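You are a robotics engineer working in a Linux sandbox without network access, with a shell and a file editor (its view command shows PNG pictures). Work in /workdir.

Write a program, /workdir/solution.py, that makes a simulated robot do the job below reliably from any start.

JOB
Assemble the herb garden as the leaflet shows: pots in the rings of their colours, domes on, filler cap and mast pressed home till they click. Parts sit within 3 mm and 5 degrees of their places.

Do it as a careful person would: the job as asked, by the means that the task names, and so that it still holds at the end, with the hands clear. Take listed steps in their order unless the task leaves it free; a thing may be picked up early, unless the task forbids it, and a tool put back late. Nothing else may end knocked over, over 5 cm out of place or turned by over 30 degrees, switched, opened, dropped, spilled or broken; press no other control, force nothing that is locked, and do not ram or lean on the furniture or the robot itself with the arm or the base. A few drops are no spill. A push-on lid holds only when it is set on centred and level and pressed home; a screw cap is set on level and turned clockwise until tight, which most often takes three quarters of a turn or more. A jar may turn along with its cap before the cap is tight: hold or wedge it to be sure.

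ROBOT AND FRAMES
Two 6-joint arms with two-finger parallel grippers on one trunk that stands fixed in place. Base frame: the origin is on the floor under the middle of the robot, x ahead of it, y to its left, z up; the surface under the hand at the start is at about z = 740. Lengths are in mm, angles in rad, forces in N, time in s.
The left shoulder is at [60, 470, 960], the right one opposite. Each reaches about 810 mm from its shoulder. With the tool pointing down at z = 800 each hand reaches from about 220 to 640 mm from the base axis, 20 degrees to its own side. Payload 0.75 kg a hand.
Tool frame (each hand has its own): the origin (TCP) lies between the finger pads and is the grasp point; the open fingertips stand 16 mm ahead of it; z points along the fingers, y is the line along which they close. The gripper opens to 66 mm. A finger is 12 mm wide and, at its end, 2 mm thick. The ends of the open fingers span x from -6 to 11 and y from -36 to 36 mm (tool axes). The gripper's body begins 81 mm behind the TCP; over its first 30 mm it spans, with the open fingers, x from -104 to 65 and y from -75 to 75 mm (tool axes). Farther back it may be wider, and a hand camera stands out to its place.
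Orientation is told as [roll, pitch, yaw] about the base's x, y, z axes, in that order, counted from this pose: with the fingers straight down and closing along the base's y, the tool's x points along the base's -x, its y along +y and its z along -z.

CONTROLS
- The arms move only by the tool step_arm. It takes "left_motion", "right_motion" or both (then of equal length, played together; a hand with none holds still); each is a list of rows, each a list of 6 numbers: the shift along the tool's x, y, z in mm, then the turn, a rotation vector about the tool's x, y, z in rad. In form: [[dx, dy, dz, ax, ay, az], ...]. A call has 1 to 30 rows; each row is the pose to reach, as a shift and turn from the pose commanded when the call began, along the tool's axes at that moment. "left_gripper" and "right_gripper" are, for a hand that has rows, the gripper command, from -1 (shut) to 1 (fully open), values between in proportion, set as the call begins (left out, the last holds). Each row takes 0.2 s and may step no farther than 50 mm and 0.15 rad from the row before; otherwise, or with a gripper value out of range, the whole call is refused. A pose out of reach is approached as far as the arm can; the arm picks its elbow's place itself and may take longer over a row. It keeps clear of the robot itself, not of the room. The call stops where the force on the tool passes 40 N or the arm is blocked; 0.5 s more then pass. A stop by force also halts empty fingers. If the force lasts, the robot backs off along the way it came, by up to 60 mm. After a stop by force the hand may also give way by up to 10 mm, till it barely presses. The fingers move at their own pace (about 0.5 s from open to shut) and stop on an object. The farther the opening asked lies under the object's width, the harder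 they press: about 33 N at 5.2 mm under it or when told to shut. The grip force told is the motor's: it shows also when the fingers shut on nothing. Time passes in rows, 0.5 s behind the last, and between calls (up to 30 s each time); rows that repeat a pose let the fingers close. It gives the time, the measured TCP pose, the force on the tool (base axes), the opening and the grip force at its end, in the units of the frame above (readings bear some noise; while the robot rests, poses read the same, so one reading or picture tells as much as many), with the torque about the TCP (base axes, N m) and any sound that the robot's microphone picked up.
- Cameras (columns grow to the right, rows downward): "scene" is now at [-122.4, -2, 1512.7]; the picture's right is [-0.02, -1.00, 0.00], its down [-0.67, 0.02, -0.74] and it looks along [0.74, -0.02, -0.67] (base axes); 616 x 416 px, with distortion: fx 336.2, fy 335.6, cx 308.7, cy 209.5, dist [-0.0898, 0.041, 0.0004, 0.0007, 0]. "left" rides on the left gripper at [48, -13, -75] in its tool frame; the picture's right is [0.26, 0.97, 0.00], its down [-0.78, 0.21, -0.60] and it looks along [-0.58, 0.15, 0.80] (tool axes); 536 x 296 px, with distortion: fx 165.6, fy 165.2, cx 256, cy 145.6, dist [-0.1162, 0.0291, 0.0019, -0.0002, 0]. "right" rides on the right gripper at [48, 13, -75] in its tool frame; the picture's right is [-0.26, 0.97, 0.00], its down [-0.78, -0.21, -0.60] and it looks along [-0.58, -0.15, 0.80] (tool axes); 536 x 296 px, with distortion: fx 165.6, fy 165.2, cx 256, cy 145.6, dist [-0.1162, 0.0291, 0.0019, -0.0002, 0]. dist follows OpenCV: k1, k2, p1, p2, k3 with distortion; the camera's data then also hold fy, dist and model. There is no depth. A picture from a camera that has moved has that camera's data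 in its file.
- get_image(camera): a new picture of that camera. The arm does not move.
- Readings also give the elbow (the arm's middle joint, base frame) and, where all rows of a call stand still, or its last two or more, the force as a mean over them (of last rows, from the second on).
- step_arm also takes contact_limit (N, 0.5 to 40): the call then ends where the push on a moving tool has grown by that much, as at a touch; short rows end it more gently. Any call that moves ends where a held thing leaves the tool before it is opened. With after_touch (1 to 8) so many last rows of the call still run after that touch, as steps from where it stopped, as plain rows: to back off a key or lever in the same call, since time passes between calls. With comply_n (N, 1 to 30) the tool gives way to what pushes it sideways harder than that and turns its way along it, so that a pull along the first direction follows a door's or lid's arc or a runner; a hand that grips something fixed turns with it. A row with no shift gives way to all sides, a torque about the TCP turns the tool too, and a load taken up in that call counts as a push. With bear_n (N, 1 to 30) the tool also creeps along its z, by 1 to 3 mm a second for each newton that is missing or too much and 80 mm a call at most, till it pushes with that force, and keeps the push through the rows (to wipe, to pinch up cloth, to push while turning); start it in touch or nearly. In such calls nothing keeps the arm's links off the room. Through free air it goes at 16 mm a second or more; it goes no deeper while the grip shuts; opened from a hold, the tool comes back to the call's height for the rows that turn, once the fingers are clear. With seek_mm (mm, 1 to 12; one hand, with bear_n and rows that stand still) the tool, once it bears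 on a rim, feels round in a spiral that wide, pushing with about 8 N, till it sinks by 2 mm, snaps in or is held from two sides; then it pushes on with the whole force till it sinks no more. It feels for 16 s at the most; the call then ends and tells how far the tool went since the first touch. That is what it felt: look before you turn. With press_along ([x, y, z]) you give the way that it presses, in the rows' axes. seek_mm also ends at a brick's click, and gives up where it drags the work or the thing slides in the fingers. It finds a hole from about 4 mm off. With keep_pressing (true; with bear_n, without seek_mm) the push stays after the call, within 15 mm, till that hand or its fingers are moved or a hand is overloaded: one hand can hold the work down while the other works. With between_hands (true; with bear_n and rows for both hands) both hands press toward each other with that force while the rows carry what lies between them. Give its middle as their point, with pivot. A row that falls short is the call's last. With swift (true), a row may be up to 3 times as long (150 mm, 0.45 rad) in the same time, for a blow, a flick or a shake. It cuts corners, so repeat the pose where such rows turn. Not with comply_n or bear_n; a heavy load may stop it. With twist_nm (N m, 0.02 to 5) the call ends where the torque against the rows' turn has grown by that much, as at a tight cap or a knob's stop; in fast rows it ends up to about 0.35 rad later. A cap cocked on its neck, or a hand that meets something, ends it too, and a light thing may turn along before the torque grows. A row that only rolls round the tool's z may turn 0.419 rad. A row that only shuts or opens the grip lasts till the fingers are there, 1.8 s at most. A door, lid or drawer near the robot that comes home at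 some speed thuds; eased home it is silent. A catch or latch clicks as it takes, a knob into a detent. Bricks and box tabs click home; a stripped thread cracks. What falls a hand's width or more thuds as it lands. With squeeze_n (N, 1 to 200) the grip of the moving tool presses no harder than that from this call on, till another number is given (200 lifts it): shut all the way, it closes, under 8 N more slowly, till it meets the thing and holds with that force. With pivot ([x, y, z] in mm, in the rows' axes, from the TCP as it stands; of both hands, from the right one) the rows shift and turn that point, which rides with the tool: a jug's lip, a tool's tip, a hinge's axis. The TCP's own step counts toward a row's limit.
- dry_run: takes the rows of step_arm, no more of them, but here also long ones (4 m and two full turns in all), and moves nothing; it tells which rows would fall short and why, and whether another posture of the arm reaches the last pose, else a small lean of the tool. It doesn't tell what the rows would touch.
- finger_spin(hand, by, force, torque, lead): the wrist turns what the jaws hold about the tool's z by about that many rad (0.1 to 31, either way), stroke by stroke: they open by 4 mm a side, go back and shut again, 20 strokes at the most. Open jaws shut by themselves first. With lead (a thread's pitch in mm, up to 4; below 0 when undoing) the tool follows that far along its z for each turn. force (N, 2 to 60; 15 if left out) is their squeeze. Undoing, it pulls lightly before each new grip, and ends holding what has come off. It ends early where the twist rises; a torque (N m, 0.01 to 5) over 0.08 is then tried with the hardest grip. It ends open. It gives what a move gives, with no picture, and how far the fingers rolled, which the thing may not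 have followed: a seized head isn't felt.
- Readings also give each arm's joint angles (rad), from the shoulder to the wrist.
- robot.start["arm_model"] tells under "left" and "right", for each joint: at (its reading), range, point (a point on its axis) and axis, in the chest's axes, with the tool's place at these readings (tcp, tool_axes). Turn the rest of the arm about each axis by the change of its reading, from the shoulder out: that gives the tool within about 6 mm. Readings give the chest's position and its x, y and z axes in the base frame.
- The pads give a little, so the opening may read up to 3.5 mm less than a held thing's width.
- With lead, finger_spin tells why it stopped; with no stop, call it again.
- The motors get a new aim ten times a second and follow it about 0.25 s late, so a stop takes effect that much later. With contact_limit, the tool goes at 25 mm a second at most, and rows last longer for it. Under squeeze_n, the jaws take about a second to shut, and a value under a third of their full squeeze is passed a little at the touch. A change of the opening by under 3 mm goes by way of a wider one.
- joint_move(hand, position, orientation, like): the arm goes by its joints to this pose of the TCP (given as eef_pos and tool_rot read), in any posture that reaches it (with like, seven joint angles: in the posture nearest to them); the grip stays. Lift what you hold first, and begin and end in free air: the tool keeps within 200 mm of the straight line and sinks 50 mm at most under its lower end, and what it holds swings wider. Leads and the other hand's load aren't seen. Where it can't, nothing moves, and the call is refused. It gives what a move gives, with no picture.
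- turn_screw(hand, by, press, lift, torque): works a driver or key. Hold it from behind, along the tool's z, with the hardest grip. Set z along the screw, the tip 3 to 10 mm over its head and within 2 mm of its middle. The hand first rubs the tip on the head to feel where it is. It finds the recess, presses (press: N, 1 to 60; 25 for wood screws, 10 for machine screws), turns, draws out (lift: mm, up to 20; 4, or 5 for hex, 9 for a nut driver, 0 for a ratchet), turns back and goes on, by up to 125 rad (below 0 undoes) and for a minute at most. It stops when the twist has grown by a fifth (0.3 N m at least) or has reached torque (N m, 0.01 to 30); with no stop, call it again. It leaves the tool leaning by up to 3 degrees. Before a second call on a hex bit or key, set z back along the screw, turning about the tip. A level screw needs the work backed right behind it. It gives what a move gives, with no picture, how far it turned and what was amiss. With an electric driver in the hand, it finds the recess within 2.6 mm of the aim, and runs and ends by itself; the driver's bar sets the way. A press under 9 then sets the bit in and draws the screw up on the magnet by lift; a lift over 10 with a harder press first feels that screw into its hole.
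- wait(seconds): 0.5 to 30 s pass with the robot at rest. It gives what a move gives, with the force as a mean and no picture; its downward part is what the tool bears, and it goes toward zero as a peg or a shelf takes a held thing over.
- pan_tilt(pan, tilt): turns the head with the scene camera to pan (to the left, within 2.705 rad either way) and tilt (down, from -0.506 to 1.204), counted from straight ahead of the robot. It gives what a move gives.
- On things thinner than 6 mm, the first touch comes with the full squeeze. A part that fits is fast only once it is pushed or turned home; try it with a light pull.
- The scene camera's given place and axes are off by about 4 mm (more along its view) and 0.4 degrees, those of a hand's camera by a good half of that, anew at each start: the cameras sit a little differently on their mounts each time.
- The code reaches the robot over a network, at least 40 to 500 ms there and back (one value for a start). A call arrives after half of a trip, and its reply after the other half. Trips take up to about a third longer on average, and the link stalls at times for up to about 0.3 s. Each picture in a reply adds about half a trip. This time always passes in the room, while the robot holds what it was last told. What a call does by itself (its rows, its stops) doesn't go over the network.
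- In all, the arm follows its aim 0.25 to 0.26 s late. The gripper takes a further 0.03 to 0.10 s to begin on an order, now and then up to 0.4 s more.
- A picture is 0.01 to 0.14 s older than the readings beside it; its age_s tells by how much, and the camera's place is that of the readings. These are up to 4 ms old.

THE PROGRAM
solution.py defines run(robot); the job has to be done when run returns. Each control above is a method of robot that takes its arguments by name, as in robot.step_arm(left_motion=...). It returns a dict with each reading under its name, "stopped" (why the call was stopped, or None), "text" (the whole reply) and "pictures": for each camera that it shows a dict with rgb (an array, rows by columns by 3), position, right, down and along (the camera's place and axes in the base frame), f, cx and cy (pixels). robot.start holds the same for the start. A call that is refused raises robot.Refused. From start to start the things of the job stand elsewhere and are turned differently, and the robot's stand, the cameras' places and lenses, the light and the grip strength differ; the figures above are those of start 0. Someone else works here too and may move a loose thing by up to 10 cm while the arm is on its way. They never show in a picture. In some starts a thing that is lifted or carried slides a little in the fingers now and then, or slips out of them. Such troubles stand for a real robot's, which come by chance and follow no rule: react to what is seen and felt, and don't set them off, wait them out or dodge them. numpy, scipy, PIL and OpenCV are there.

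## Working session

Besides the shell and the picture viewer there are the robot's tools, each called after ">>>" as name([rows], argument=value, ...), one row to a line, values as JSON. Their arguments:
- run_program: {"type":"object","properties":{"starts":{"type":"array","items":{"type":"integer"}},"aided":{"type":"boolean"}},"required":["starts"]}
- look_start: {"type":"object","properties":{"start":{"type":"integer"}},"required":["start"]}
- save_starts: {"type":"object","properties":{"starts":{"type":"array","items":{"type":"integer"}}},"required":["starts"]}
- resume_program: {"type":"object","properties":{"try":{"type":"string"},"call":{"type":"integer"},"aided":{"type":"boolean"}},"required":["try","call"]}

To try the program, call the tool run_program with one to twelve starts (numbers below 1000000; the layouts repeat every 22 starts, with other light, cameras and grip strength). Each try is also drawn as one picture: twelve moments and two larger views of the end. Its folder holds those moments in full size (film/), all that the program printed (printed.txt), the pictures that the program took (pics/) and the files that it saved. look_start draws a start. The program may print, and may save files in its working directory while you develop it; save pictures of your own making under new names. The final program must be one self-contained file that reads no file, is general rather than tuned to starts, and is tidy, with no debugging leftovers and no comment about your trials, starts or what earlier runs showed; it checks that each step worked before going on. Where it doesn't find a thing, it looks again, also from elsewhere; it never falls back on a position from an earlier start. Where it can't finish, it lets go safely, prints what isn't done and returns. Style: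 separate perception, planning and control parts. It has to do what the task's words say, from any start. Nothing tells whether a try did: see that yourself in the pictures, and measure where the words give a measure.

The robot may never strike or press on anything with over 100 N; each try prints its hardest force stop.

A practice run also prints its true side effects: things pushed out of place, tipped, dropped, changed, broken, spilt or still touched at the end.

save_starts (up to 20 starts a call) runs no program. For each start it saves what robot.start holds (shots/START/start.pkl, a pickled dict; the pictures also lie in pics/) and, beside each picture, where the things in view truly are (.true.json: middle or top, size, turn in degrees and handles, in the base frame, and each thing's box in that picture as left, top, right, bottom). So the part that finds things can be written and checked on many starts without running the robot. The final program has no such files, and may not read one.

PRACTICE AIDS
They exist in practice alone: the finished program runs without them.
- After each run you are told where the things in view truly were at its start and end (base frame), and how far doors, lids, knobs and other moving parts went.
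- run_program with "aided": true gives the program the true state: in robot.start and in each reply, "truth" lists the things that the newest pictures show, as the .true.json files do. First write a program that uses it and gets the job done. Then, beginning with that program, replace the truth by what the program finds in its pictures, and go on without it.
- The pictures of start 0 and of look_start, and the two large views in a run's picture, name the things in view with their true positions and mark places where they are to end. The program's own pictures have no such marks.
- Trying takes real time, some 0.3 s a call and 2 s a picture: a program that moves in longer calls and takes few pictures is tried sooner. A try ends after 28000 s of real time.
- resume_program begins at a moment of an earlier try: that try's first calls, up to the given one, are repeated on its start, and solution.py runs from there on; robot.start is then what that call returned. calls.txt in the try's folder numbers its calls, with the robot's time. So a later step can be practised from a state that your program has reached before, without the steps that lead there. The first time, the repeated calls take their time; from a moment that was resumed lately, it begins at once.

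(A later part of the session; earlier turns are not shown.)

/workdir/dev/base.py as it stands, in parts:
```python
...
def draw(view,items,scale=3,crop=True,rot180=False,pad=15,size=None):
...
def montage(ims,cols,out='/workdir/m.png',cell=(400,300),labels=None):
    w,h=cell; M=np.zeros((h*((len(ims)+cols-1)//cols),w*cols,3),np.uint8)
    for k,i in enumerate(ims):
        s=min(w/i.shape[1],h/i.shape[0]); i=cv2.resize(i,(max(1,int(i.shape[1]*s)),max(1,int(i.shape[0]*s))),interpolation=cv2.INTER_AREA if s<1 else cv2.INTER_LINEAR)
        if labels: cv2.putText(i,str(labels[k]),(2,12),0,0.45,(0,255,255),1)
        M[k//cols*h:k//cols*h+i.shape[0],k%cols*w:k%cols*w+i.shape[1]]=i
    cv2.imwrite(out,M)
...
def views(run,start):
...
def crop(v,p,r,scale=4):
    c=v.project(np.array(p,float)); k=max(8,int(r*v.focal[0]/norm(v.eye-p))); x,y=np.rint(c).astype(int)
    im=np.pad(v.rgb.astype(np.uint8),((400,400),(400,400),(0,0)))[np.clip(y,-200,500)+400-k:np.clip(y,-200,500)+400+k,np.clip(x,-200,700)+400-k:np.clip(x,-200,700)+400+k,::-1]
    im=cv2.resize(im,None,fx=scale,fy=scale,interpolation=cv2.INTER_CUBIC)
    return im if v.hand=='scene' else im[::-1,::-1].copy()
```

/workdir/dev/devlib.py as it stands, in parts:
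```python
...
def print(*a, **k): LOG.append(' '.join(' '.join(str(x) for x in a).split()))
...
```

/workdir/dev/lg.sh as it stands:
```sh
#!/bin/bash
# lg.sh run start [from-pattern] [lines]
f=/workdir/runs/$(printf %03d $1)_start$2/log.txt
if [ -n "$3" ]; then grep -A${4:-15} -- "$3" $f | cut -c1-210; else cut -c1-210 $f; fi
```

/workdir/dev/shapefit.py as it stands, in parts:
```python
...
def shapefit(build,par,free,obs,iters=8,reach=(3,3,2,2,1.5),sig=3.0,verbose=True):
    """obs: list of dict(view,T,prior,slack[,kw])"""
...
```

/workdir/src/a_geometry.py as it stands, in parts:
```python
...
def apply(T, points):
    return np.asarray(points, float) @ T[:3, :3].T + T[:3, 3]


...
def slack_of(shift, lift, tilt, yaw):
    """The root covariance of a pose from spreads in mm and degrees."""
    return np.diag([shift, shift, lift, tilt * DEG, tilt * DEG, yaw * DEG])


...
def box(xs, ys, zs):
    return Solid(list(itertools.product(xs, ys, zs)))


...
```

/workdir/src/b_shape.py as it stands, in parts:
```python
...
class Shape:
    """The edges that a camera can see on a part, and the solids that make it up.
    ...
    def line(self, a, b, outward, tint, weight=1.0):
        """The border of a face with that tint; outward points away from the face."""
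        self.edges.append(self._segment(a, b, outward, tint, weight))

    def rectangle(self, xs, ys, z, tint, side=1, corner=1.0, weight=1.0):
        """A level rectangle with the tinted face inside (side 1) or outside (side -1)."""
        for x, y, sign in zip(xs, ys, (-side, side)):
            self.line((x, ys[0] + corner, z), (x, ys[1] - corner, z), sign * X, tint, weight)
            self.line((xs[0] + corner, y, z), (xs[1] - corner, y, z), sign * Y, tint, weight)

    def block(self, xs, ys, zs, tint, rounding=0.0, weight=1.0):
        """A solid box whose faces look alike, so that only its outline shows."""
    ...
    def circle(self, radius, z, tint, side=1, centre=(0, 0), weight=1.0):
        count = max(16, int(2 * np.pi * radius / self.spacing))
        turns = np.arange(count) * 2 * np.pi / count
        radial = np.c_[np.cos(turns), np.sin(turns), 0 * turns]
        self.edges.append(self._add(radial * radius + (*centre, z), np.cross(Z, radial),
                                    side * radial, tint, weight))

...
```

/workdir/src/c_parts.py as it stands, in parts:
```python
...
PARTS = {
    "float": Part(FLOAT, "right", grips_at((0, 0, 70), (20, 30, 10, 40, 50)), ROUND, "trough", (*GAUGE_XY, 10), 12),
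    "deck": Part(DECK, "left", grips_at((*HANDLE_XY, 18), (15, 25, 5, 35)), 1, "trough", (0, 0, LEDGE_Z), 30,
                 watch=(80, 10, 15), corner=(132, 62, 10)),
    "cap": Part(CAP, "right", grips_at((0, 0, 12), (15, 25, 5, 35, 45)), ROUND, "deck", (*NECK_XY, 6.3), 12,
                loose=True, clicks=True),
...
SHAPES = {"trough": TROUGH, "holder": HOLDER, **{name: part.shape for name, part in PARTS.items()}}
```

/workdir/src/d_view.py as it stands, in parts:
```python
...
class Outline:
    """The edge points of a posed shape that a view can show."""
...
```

```bash
cd /workdir; dev/lg.sh 17 14
```

```text
== mast: call 310, t=0
v4 close_in mast [ 0.4 1.04 -1.07 0.03 0.1 -0.34] lean 40 mast 0.72/81 | mast 0.71/91 | mast 0.87/111 | mast 0.87/109
v5 holds mast opening 15.2 tilt 0.3 mast 0.80/82
v6 holds mast opening 15.2 tilt 0.6 mast 0.72/73 | mast 0.72/75
v7 off [ 1.07 -4.66 72.6 ] rot [0.08 0.98 0.02] F [0.5, 0.8, 2.1] trough 0.95/173 | mast 0.91/113 TRUE [ 0.81 -4.05 69. ] tilt 1
v8 off [ 1.95 -4.02 72.61] rot [-0.92 0.47 -0.18] F [0.5, 0.8, 2.1] trough 0.94/154 | mast 0.88/113 TRUE [ 0.81 -4.05 68. ] tilt 1
v9 off [-0.69 -2.4 58.19] rot [ 0.04 0.83 -0.28] F [-0.3, 0.8, 1.9] trough 0.95/148 | mast 0.82/116 TRUE [-0.76 -2.45 59. ] tilt 0
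v10 off [ 1.64 0.34 50.7 ] rot [ 0.01 0.21 -0.12] F [4.2, 1.8, -0.5] trough 0.94/145 | mast 0.91/133 TRUE [ 2.1 -1.52 52. ] tilt 1
v11 off [ 2.21 -0.62 53.39] rot [-0.26 0.15 0.17] F [-0.8, -0.8, -2.1] trough 0.93/145 | mast 0.89/129 TRUE [ 1.46 -2.79 54. ] tilt 1
v12 off [ 0.95 0.39 54.74] rot [-0.01 0.04 0.01] F [-2.0, -2.0, -0.6] trough 0.94/146 | mast 0.90/129 TRUE [ 0.2 -2.14 55. ] tilt 1
v13 off [-0.44 0.28 7.1 ] rot [ 0.07 -0.23 -0.26] F [0.8, 0.1, 1.9] trough 0.92/139 | mast 0.83/114 TRUE [-0.76 -2.45 7. ] tilt 1
[338 step_arm] ['heard: snap']
v14 seated [ 0.06 0.21 0.24 -0.59 0.02 -0.64] trough 0.93/141 | mast 0.85/119

TRUE [-0.42 -0.24 0. ] tilt 0
== lamp: call 345, t=622
v21 close_in lamp [-0.54 1.19 0.09 -0.03 0.41 0.01] lean 41 lamp 0.87/180 | lamp 0.83/146 | lamp 0.73/118 | lamp 0.80/150 | lamp 0.74/138
v22 holds lamp opening 41.2 tilt 1.4 lamp 0.79/125 | lamp 0.79/126
v23 holds lamp opening 41.2 tilt 0.2 lamp 0.72/119 | lamp 0.68/115
v24 off [-0.53 -2.83 50.02] rot [-1.67 0.54 -1.05] F [2.8, -0.9, 1.4] trough 0.86/12 | mast 0.75/26 | lamp 0.88/139 TRUE [ 1.14 -4.39 49.5 ] tilt 1
v25 off [-0.07 -4.01 48.66] rot [-1.43 -0.09 -0.61] F [2.8, -0.9, 1.4] trough 0.73/134 | mast 0.81/119 | lamp 0.70/98 | lamp 0.76/110 TRUE [ 1.14 -4.39 48.5 ] tilt 1
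v26 off [-2.14 1.06 34.96] rot [-0.16 0.28 -0.1 ] F [-5.0, 4.6, -2.4] trough 0.47/73 | mast 0.83/112 | lamp 0.69/100 | lamp 0.70/106 TRUE [ 0.55 0.67 35.5 ] tilt 1
v27 off [-0.02 0.84 33.86] rot [ 0.02 -0.56 -0.49] F [5.7, -3.3, 0.2] trough 0.62/74 | mast 0.84/112 | lamp 0.68/97 | lamp 0.70/103 TRUE [ 2.76 0.34 34.5 ] tilt 1
v28 off [ 3.4 2.61 25.57] rot [-11.33 -5.04 1.23] F [-0.4, 0.2, 13.0] trough 0.51/39 | mast 0.88/96 | lamp 0.50/89 | lamp 0.75/123 | lamp 0.75/124 TRUE [ 2.45 1.29 25.5 ] tilt 12
v29 off [-0.91 2.06 36.31] rot [ 0.37 -0.29 -0.18] F [-6.7, 7.3, -3.7] trough 0.59/71 | mast 0.84/115 | lamp 0.71/105 | lamp 0.70/104 TRUE [ 1.19 1.93 36.5 ] tilt 1
v30 off [ 0.68 -0.72 27.9 ] rot [-0.03 0.27 -0.18] F [6.4, -7.4, 1.8] trough 0.61/72 | mast 0.82/109 | lamp 0.72/106 | lamp 0.76/114 TRUE [ 3.07 -0.61 27.5 ] tilt 1
v31 off [ 1.69 0.35 25.81] rot [-2.6 -2.26 -0.37] F [3.9, -2.5, 10.5] trough 0.59/67 | mast 0.80/105 | lamp 0.79/121 | lamp 0.76/116 TRUE [ 4.02 -0.3 26.5 ] tilt 3
v32 off [-1.22 0.9 38.99] rot [-0.08 -0.39 0.15] F [-6.6, 7.6, -3.6] trough 0.69/105 | mast 0.81/117 | lamp 0.73/105 | lamp 0.75/113 TRUE [ 1.5 0.98 39.5 ] tilt 1
v33 off [-0.65 0.01 30.25] rot [0.35 0.06 0.03] F [0.7, -2.3, -0.4] trough 0.59/70 | mast 0.83/109 | lamp 0.75/111 | lamp 0.74/112 TRUE [ 1.81 0.03 30.5 ] tilt 2
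v34 off [-0.36 0.99 24.88] rot [-0.78 -2.02 -0.09] F [4.1, -0.3, 9.5] trough 0.59/66 | mast 0.79/103 | lamp 0.76/116 | lamp 0.75/115 TRUE [ 1.81 0.03 24.5 ] tilt 2
SETBACK the lamp does not go in
== lamp: call 392, t=706
v36 holds lamp opening 41.9 tilt 0.9 lamp 0.67/97 | lamp 0.67/95
v37 off [ 1.52 -1.31 46.66] rot [-0.89 1.23 -0.75] F [1.0, -1.0, 0.3] trough 0.94/15 | mast 0.64/57 | lamp 0.94/148 TRUE [ 3.69 -2.52 45.5 ] tilt 0
v38 off [ 2.43 -1.91 43.93] rot [-0.95 0.51 -0.18] F [1.0, -1.0, 0.3] trough 0.71/139 | mast 0.81/112 | lamp 0.71/112 | lamp 0.72/113 TRUE [ 3.69 -2.52 44.5 ] tilt 1
v39 off [-1.32 0.62 42.32] rot [ 0.93 -0.07 0.26] F [6.1, -4.9, 0.2] trough 0.67/109 | mast 0.84/113 | lamp 0.46/73 | lamp 0.73/116 | lamp 0.72/114 TRUE [ 2.76 0.34 43.5 ] tilt 1
v40 off [ 0.17 -0.01 28.98] rot [-0.12 0.05 -0.31] F [7.8, -7.2, 1.5] trough 0.54/64 | mast 0.85/107 | lamp 0.75/125 | lamp 0.77/126 TRUE [ 3.07 -0.61 29.5 ] tilt 1
v41 off [ 1.83 1.21 25.63] rot [-2.69 -2.62 -0.34] F [4.2, -2.8, 10.2] trough 0.55/63 | mast 0.86/110 | lamp 0.82/136 TRUE [ 3.71 0.65 25.5 ] tilt 3
v42 off [-1.13 -0.27 38.63] rot [-0.61 -0.09 0.6 ] F [-5.2, 5.9, -3.8] trough 0.66/106 | mast 0.83/119 | lamp 0.74/117 | lamp 0.75/120 TRUE [ 1.81 0.03 39.5 ] tilt 1
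v43 off [ 1.06 0.33 32.25] rot [ 0.09 -0.11 -0.18] F [-5.0, 6.4, -2.7] trough 0.57/68 | mast 0.84/109 | lamp 0.68/107 | lamp 0.68/106 TRUE [ 4.02 -0.3 32.5 ] tilt 2
v44 off [ 2.03 -0.05 25.14] rot [-1.76 -2.05 -0.53] F [3.2, -3.5, 8.1] trough 0.58/67 | mast 0.82/102 | lamp 0.77/129 | lamp 0.77/128 TRUE [ 4.97 0. 25.5 ] tilt 2
v45 off [-0.97 0.51 36.9 ] rot [-0.42 0.11 0.12] F [-7.1, 6.1, -3.8] trough 0.65/104 | mast 0.83/111 | lamp 0.73/117 | lamp 0.75/120 TRUE [ 2.76 0.34 38.5 ] tilt 2
v46 off [-0.09 0.44 30.58] rot [ 0.05 -0. -0.11] F [1.7, -1.6, -0.3] trough 0.56/66 | mast 0.79/101 | lamp 0.75/122 | lamp 0.75/122 TRUE [ 3.71 0.65 31.5 ] tilt 2
v47 off [ 3.4 0.81 25.37] rot [-1.57 -2.29 -0.43] F [3.9, -1.9, 9.1] trough 0.56/64 | mast 0.87/106 | lamp 0.78/129 | lamp 0.77/128 TRUE [ 5.92 0.31 25.5 ] tilt 3
SETBACK the lamp does not go in
== lamp: call 425, t=766
v49 holds lamp opening 41.9 tilt 2.7 lamp 0.60/89 | lamp 0.62/88
v50 off [ 0.45 -2.13 51.99] rot [ 0.58 0.24 -1.39] F [1.9, -0.8, 2.0] trough 0.89/17 | mast 0.65/66 | lamp 0.92/140 TRUE [ 3.05 -3.78 51.5 ] tilt 2
v51 off [ 0. -4.27 49.35] rot [ 0.5 0.08 -0.68] F [1.9, -0.8, 2.0] trough 0.73/136 | mast 0.80/118 | lamp 0.48/76 | lamp 0.72/108 | lamp 0.73/109 TRUE [ 3.05 -3.78 50.5 ] tilt 2
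v52 off [-1.2 4.02 47.22] rot [-0.1 -0.73 -0.23] F [6.4, -6.2, 1.2] trough 0.73/137 | mast 0.86/128 | lamp 0.57/95 | lamp 0.75/115 | lamp 0.75/115 TRUE [ 0.57 3.83 48.5 ] tilt 2
v53 off [-0.76 -0.26 31.52] rot [-0.05 0. -0.59] F [7.3, -5.8, 1.2] trough 0.59/68 | mast 0.87/115 | lamp 0.74/119 | lamp 0.74/119 TRUE [ 1.81 0.03 31.5 ] tilt 1
v54 off [ 2.68 1.44 25.31] rot [-2.22 -2.52 -0.02] F [2.9, -1.1, 9.2] trough 0.56/62 | mast 0.81/101 | lamp 0.78/126 | lamp 0.77/124 TRUE [ 4.66 0.96 25.5 ] tilt 3
v55 off [-0.32 0.55 33.06] rot [-0.04 0.75 -0.04] F [-5.8, 6.1, -4.4] trough 0.52/65 | mast 0.82/106 | lamp 0.73/117 | lamp 0.73/117 TRUE [ 2.45 1.29 33.5 ] tilt 2
v56 off [-0.03 2.01 24.78] rot [-1.44 -2.45 -0.01] F [5.2, -2.2, 9.0] trough 0.57/62 | mast 0.81/101 | lamp 0.78/130 | lamp 0.79/131 TRUE [ 3.4 1.6 25.5] tilt 3
v57 off [-0.83 0.89 35.41] rot [0.13 0.27 0.04] F [-6.6, 6.8, -3.7] trough 0.66/100 | mast 0.88/120 | lamp 0.76/120 | lamp 0.75/119 TRUE [ 3.71 0.65 36.5 ] tilt 2
v58 off [ 2.07 1.29 24.89] rot [-1.8 -2.49 0.32] F [4.8, -2.8, 7.6] trough 0.58/63 | mast 0.81/102 | lamp 0.76/123 | lamp 0.76/122 TRUE [ 4.66 0.96 25.5 ] tilt 3
SETBACK the lamp does not go in
```

```bash
cd /workdir; cat > dev/vf.py <<'E'
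# vf.py run start idx... [crop-part] : draws the last fit of each thing in those views
from base import *
run,start=int(sys.argv[1]),int(sys.argv[2]); V=views(run,start); ims=[];lab=[]
idx=[int(a) for a in sys.argv[3:] if a.lstrip('-').isdigit()]; opt=[a for a in sys.argv[3:] if not a.lstrip('-').isdigit()]
for i in idx:
    v=V[i]; last={}
    for n,T,s,c,p in v.e.get('fits',[]): last[n]=T
    items=[(SHAPES[n],T) for n,T in last.items() if not opt or opt[0]=='all' or n in opt[0].split(',')]
    ims.append(draw(v,items,scale=5,rot180=False,crop=bool(opt) and opt[0]!='all')); lab.append(f'{i} {v.hand}')
    if 'raw' in opt:
        o=[Outline(v,s,T).pixels for s,T in items]; a=np.vstack(o); lo=((a.min(0)-15).clip(0)*5).astype(int); hi=((a.max(0)+15)*5).astype(int)
        ims.append(cv2.resize((255*(v.rgb/255)**0.6).astype(np.uint8),None,fx=5,fy=5,interpolation=cv2.INTER_CUBIC)[lo[1]:hi[1],lo[0]:hi[0],::-1].copy()); lab.append('raw')
n=len(ims); cols=1 if n==1 else 2 if n<=6 else 3 if n<=9 else 4
montage(ims,cols,cell=(1600//cols,int(1600//cols*0.62)),labels=lab)
E
cd dev; python vf.py 17 14 24 27 34 lamp,mast raw
```

```text
(no output)
```

View /workdir/m.png

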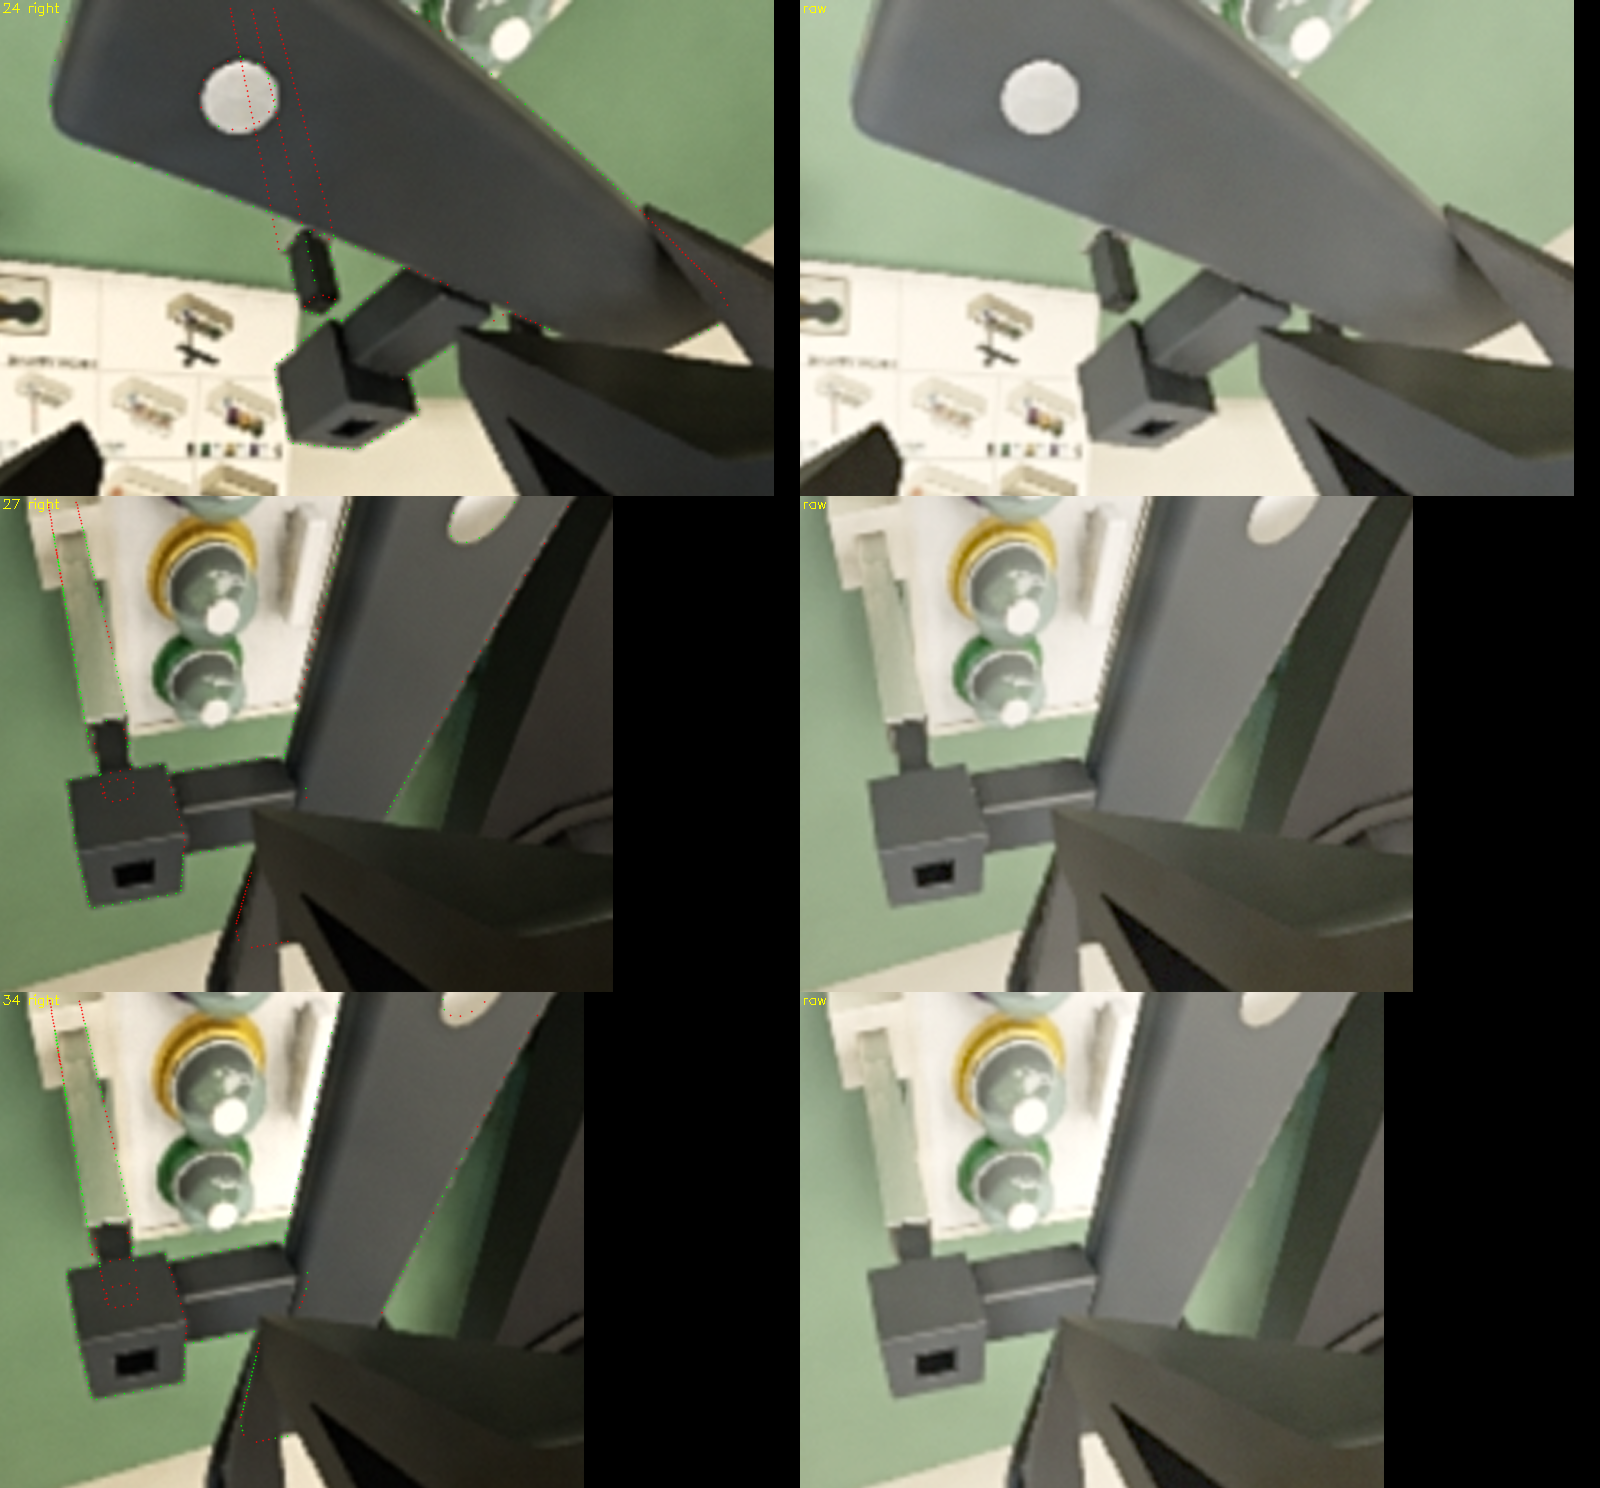

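```bash
cd /workdir/dev; cat shapefit.py; cat > q21.py <<'E'
from base import *
V=views(17,14)
for i in [14,24,25,26,27,30,33,37,38,39,40,43,46,50,51,52,53]:
    v=V[i]; last={}
    for n,T,s,c,p in v.e.get('fits',[]): last[n]=T
    W=v.W; 
    Tr=W['trough']; M=Tr@PARTS['mast'].seat; L=M@PARTS['lamp'].seat
    R=M[:3,:3]
    top=lambda T: apply(T,(0,0,215))
    s=''
    if 'lamp' in last: s=('lamp',(apply(last['lamp'],(0,0,15))-[t for t in v.e['truth'] if t['name']=='grow lamp'][0]['centre'])@R)
    print(i,'eye',(v.eye-top(M))@R,'trough@socket',(apply(last['trough'],(0,88,72))-apply(Tr,(0,88,72)))@R,'trough@top',(apply(last['trough'],(0,88,237))-top(M))@R,'mast top',(top(last['mast'])-top(M))@R,*s)
E
python q21.py
```

```text
from base import *
def shapefit(build,par,free,obs,iters=8,reach=(3,3,2,2,1.5),sig=3.0,verbose=True):
    """obs: list of dict(view,T,prior,slack[,kw])"""
    par=dict(par); p0=dict(par)
    for it in range(iters):
        rc=reach[min(it,len(reach)-1)]
        H=np.eye(len(free))/sig**2; g=np.array([(p0[k]-par[k])/sig**2 for k in free]); sup=[]; rms=[]
        cache={}
        for ob in obs:
            kw=ob.get('kw',{}); key=str(kw)
            if key not in cache: cache[key]=(build(par,**kw),[build({**par,k:par[k]+1e-3},**kw) for k in free])
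            S,Ss=cache[key]; v=ob['view']
            f=refine([v],S,ob['T'],Fit(ob['prior'],ob['slack']),(rc,rc)); ob['T']=T=f.T; sup.append(f.support)
            o=Outline(v,S,T)
            if len(o)<8: continue
            d,c=o.match(rc); J=o.jacobian(); eye=apply(inv(T),v.eye); r0=S.seen_from(eye)[0]
            Js=[]
            for S2 in Ss:
                r=S2.seen_from(eye)[0]
                Js.append(((v.project(apply(T,r[o.index,:3]))-o.pixels)*o.normal).sum(1)/1e-3 if r.shape==r0.shape else 0*d)
            Js=np.array(Js).T; w=o.weight*c*(c>0.08)/(1+(d/(rc*0.4))**2)**2/0.36
            St=np.linalg.inv(ob['slack']@ob['slack'].T)
            A=J.T@(J*w[:,None])+St; B=J.T@(Js*w[:,None]); gp=J.T@(w*d)+St@twist_between(T,ob['prior'])
            H+=Js.T@(Js*w[:,None])-B.T@np.linalg.solve(A,B); g+=Js.T@(w*d)-B.T@np.linalg.solve(A,gp)
            rms.append(np.sqrt((w*d*d).sum()/max(w.sum(),1e-9)))
        st=np.linalg.solve(H,g)
        for k,s in zip(free,st): par[k]+=float(s)
    sd=np.sqrt(np.diag(np.linalg.inv(H)))
    if verbose:
        print(' '.join(f'{k}={par[k]:.2f}({s:.2f})' for k,s in zip(free,sd))); print('support',np.array(sup),'rms %.2f'%np.mean(rms))
    return par

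def gather(V,name,shape,maxd,slack,kw={},minfrac=0.45,minsup=0.45,tag=None):
    obs=[]
    for v in V:
        if v.hand=='scene' or name not in v.W: continue
        P=v.W[name]
        if norm(v.eye-P[:3,3])>maxd or len(Outline(v,shape,P))<minfrac*shape.seen_from(apply(inv(P),v.eye))[1].sum(): continue
        f=locate([v],shape,Fit(P,slack))
        if f.support>minsup: obs.append(dict(view=v,T=f.T,prior=P,slack=slack,kw=kw))
    return sorted(obs,key=lambda o:norm(o['view'].eye-o['T'][:3,3]))
14 eye [ -49.35 -155.26  -43.23] trough@socket [ 3.5  -2.19 -0.5 ] trough@top [ 3.49 -2.34 -0.5 ] mast top [ 3.64  0.09 -0.27]
24 eye [ 127.45 -121.77  137.02] trough@socket [ 5.27 -2.56  0.2 ] trough@top [ 5.54 -2.55  0.2 ] mast top [ 6.8  -0.33  1.23] lamp [4.66 1.29 1.67]
25 eye [144.07   7.35 143.18] trough@socket [ 5.44 -1.2   1.16] trough@top [ 5.7  -1.07  1.16] mast top [ 5.93 -0.51  1.31] lamp [ 3.06 -0.46  0.4 ]
26 eye [144.25   7.42 142.89] trough@socket [ 5.01 -1.11  0.43] trough@top [ 5.47 -1.5   0.43] mast top [ 5.43 -0.61  0.29] lamp [2.66 0.25 0.12]
27 eye [144.38   7.36 142.59] trough@socket [ 5.07 -1.23  0.4 ] trough@top [ 5.47 -1.59  0.4 ] mast top [ 5.31 -0.72  0.24] lamp [ 2.3  -0.21 -0.6 ]
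30 eye [144.72   7.57 142.39] trough@socket [ 5.02 -1.28  0.39] trough@top [ 5.37 -1.61  0.39] mast top [ 5.56 -0.52  0.21] lamp [ 2.74 -0.5   0.28]
33 eye [144.81   7.6  142.49] trough@socket [ 5.11 -1.33  0.49] trough@top [ 5.52 -1.61  0.49] mast top [ 5.52 -0.49  0.32] lamp [ 3.16 -0.38  0.1 ]
37 eye [151.93 -85.67 128.69] trough@socket [ 5.2  -2.22  0.28] trough@top [ 5.55 -2.24  0.28] mast top [ 6.52 -0.22  0.9 ] lamp [4.19 1.3  2.04]
38 eye [158.13   9.74 149.24] trough@socket [ 5.69 -0.99  1.1 ] trough@top [ 5.92 -0.87  1.1 ] mast top [ 5.01 -0.63  1.52] lamp [ 3.15 -0.15  0.34]
39 eye [158.02  10.02 149.54] trough@socket [ 5.81 -0.97  1.4 ] trough@top [ 6.13 -0.44  1.4 ] mast top [ 6.86 -0.46  1.38] lamp [ 3.53 -0.09  0.29]
40 eye [157.74  10.25 149.74] trough@socket [ 5.19 -0.84  0.39] trough@top [ 5.62 -1.29  0.39] mast top [ 5.64 -0.42  0.43] lamp [3.07 0.25 0.17]
43 eye [157.42  10.87 149.24] trough@socket [ 4.86 -0.97  0.12] trough@top [ 5.18 -1.31  0.12] mast top [ 5.51 -0.72  0.16] lamp [2.77 0.03 0.04]
46 eye [157.28  11.34 148.94] trough@socket [ 4.79 -0.94  0.31] trough@top [ 5.22 -1.24  0.31] mast top [ 5.79 -0.44  0.47] lamp [ 2.39 -0.49 -0.27]
50 eye [151.94 -85.42 129.19] trough@socket [ 5.73 -0.53  1.36] trough@top [ 6.4  -0.83  1.35] mast top [ 6.56 -0.17  1.27] lamp [4.11 1.51 1.74]
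51 eye [156.45  12.79 149.33] trough@socket [ 5.23 -1.    0.69] trough@top [ 5.52 -0.91  0.69] mast top [ 5.36 -0.24  0.64] lamp [ 2.8  -0.52 -0.36]
52 eye [156.34  13.08 149.73] trough@socket [ 5.28 -1.14  0.7 ] trough@top [ 5.56 -1.13  0.7 ] mast top [ 4.5  -0.41  0.92] lamp [ 2.77 -0.27 -0.25]
53 eye [156.25  13.06 149.83] trough@socket [ 5.04 -1.18  0.09] trough@top [ 5.21 -1.43  0.09] mast top [ 5.83 -0.47  0.08] lamp [ 3.35 -0.66  0.23]
```

```bash
cd /workdir/dev; cat geo9.py; cat > q22.py <<'E'
from base import *
V=views(17,14); ims=[]
def bright(im): return (255*(im/255.)**0.55).astype(np.uint8)
for i in [17,18,20,24,25,28]:
    v=V[i]; T=[f for f in v.e['fits'] if f[0]=='lamp'][-1][1]
    ims.append(bright(crop(v,apply(T,(0,39.5,5)),45,8)))
for i in [2,4,5,14,25,37]:
    v=V[i]; T=[f for f in v.e['fits'] if f[0]=='mast'][-1][1]
    ims.append(bright(crop(v,apply(T,(0,0,210)),30,8)))
montage(ims,4,cell=(400,400))
print([t for t in V[24].e['truth'] if 'lamp' in t['name']])
E
python q22.py
```

```text
from shapefit import *
def lamp(p):
    S=Shape(3.0)
    S.block((-p['L'],p['L']),(p['y0'],p['y1']),(p['b'],p['h']),'dark',p['r'])
    w=p['w']; S.block((-w,w),(39.5-w,39.5+w),(0,30),'dark',p['r2'],weight=2)
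    S.block((-p['aw'],p['aw']),(-19,26),(p['a0'],p['ah']),'dark',p['r3'])
    S.circle(p['br'],p['bz'],'bright',centre=(p['bx'],p['by']))
    return S
par=dict(y0=-55.5,y1=-15.5,h=16,b=0.2,L=110.2,r=4,w=16.2,r2=1.3,aw=12,ah=17.5,a0=0.2,r3=1.3,br=5.9,bz=16.2,bx=88,by=-35.5); obs=[]
for run,s,ks in ((13,10,range(182,195)),(14,14,range(158,167)),(14,15,range(180,188))):
    V=views(run,s)
    for k in ks:
        v=V[k]; f=[x for x in v.e.get('fits',[]) if x[0]=='lamp']
        if f: obs.append(dict(view=v,T=f[-1][1],prior=f[-1][1],slack=slack_of(1.5,1.5,0.5,0.7)))
par=shapefit(lamp,par,list(par),obs,iters=8,reach=(4,3,2,2,1.5),sig=1.5)
montage([draw(obs[k]['view'],[(lamp(par),obs[k]['T'])],scale=3,pad=5,rot180=True) for k in (0,3,7,13,15,22)],3,cell=(560,340))
[{'name': 'grow lamp', 'centre': [405.0, -29.0, 1029.0], 'size': [220.0, 111.0, 30.0], 'yaw': -108.0, 'tilt': 1, 'foot_top_z': [1012.0, 1046.0]}, {'name': 'lamp mast', 'centre': [447.0, -41.0, 877.0], 'size': [16.0, 16.0, 230.0], 'yaw': -18.0, 'tilt': 0, 'foot_top_z': [762.0, 992.0]}]
```

View /workdir/m.png

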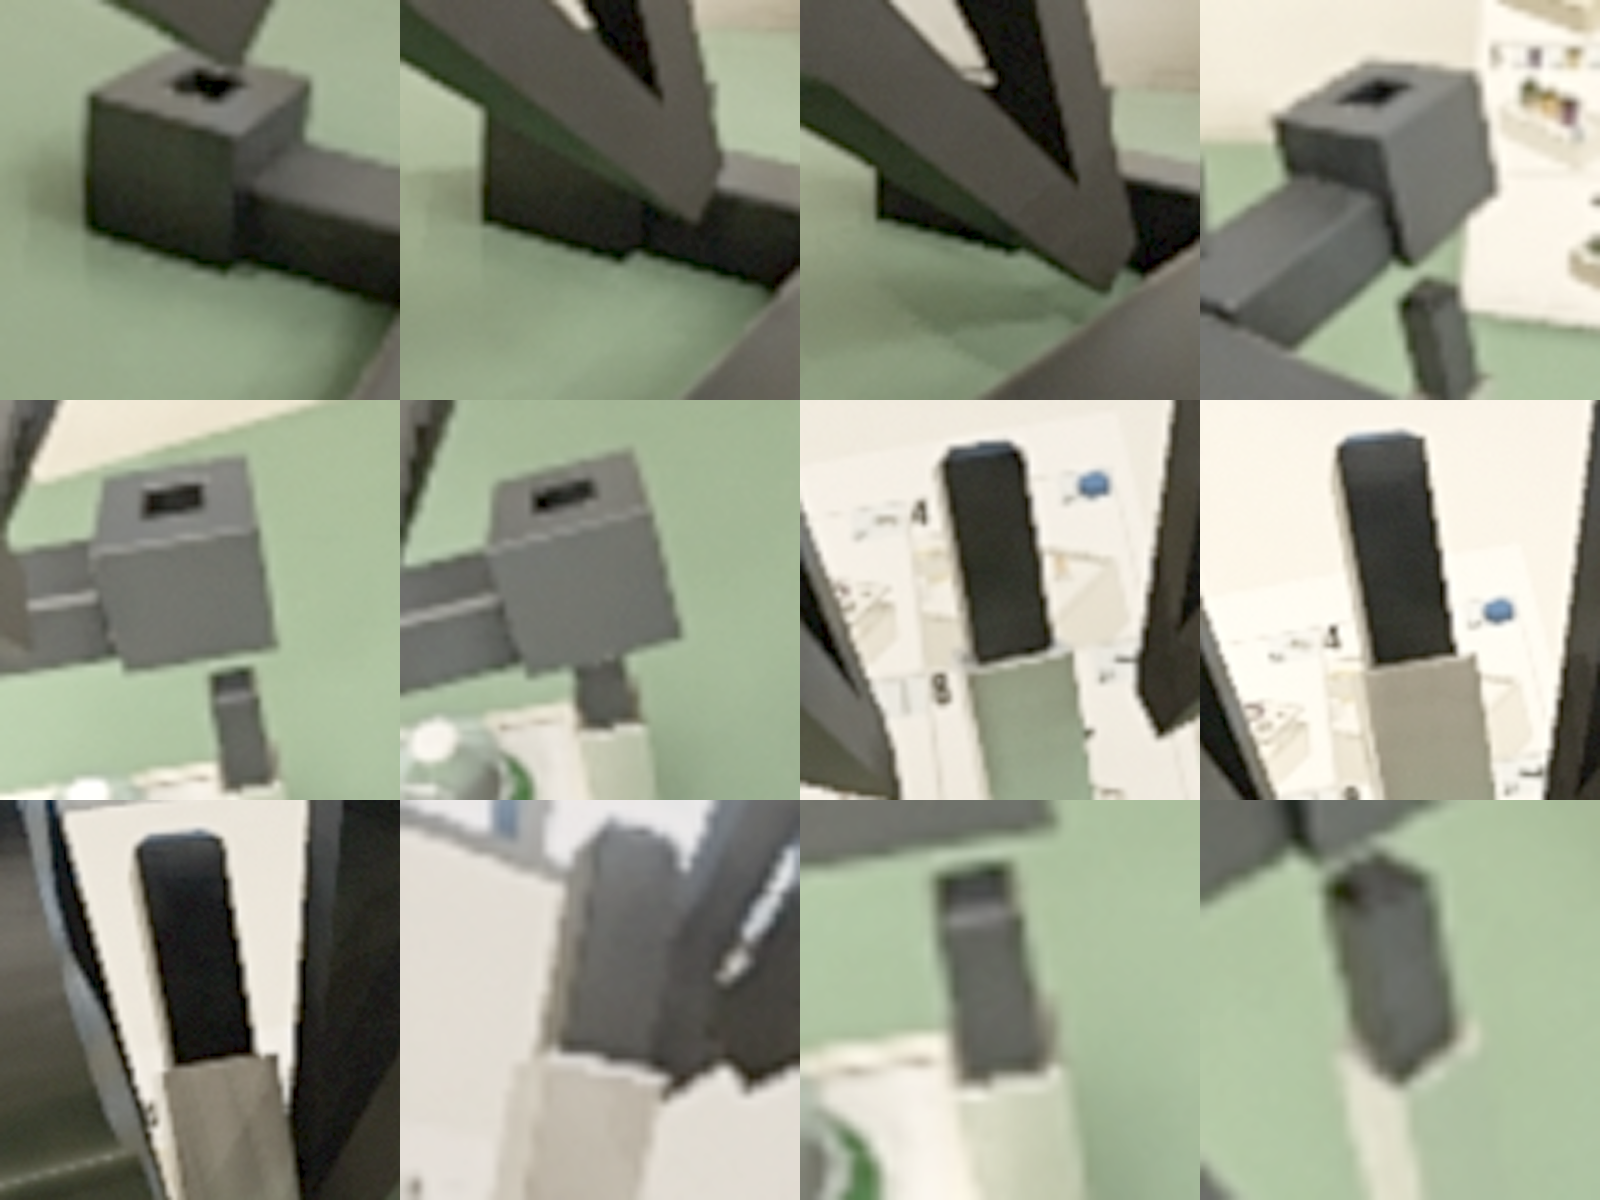

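```bash
cd /workdir/dev; cat > geo10.py <<'E'
from shapefit import *
def lamp(p):
    S=Shape(3.0)
    S.block((-110,110),(p['y0'],p['y1']),(p['b'],p['h']),'dark',p['r'])
    w=p['w']; S.block((-w,w),(p['cy']-w,p['cy']+w),(0,p['H']),'dark',p['r2'],weight=2)
    S.block((-p['aw'],p['aw']),(-19,26),(p['a0'],p['ah']),'dark',p['r3'])
    S.circle(p['br'],p['bz'],'bright',centre=(p['bx'],p['by']))
    k=p['k']; S.rectangle((-k,k),(p['cy']-k,p['cy']+k),p['H'],'dark',weight=2)
    return S
par=dict(y0=-55.5,y1=-15.5,h=16,b=0.2,r=4,w=16,r2=0.3,aw=12,ah=18,a0=0.2,r3=1.,br=5.9,bz=16.4,bx=88,by=-35.5,k=6.5,cy=39.5,H=30); obs=[]
for run,s,ks in ((13,10,range(182,195)),(14,14,range(158,167)),(14,15,range(180,188)),(17,14,[17,18,19,20,21,22,23,24,25,26,28,37,38,50,51,52])):
    V=views(run,s)
    for k in ks:
        v=V[k]; f=[x for x in v.e.get('fits',[]) if x[0]=='lamp']
        if f: obs.append(dict(view=v,T=f[-1][1],prior=f[-1][1],slack=slack_of(2.5,2.5,0.7,0.7)))
par=shapefit(lamp,par,list(par),obs,iters=8,reach=(4,3,2,2,1.5),sig=1.0)
montage([draw(obs[k]['view'],[(lamp(par),obs[k]['T'])],scale=3,pad=5,rot180=True) for k in (0,3,7,13,-9,-8)],3,cell=(560,340))
def mast(p):
    S=Shape(4.0); w,t,zs,zt,c=p['w'],p['t'],p['zs'],p['zt'],p['c']
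    for a,b in itertools.product((1,-1),(1,-1)):
        S.line((a*w,b*w,8),(a*w,b*w,201),(a,b,0),'any')
        S.line((a*t,b*t,204),(a*t,b*t,227),(a,b,0),'dark',weight=2)
    S.rectangle((-w,w),(-w,w),zs,'any'); S.rectangle((-c,c),(-c,c),zt,'dark',weight=2)
    S.solids+=[box((-w,w),(-w,w),(2.5,zs)),box((-t,t),(-t,t),(0,zt-0.5))]
    return S
E
python geo10.py
```

```text
y0=-55.78(0.29) y1=-15.11(0.29) h=16.26(0.15) b=0.04(0.19) r=4.93(0.38) w=16.03(0.05) r2=0.30(0.18) aw=11.73(0.14) ah=17.99(0.17) a0=0.08(0.21) r3=1.18(0.47) br=5.81(0.03) bz=16.65(0.15) bx=86.40(0.16) by=-35.51(0.28) k=6.85(0.07) cy=38.68(0.30) H=30.02(0.12)
support [0.88 0.89 0.84 0.86 0.84 0.9  0.71 0.89 0.88 0.81 0.76 0.94 0.81 0.87 0.7  0.8  0.78 0.7  0.73 0.78 0.76 0.72 0.78 0.75 0.72 0.73 0.81 0.82 0.73 0.8  0.71 0.81 0.66 0.85 0.76 0.7  0.75 0.93 0.71
 0.93 0.71 0.74] rms 0.22
```

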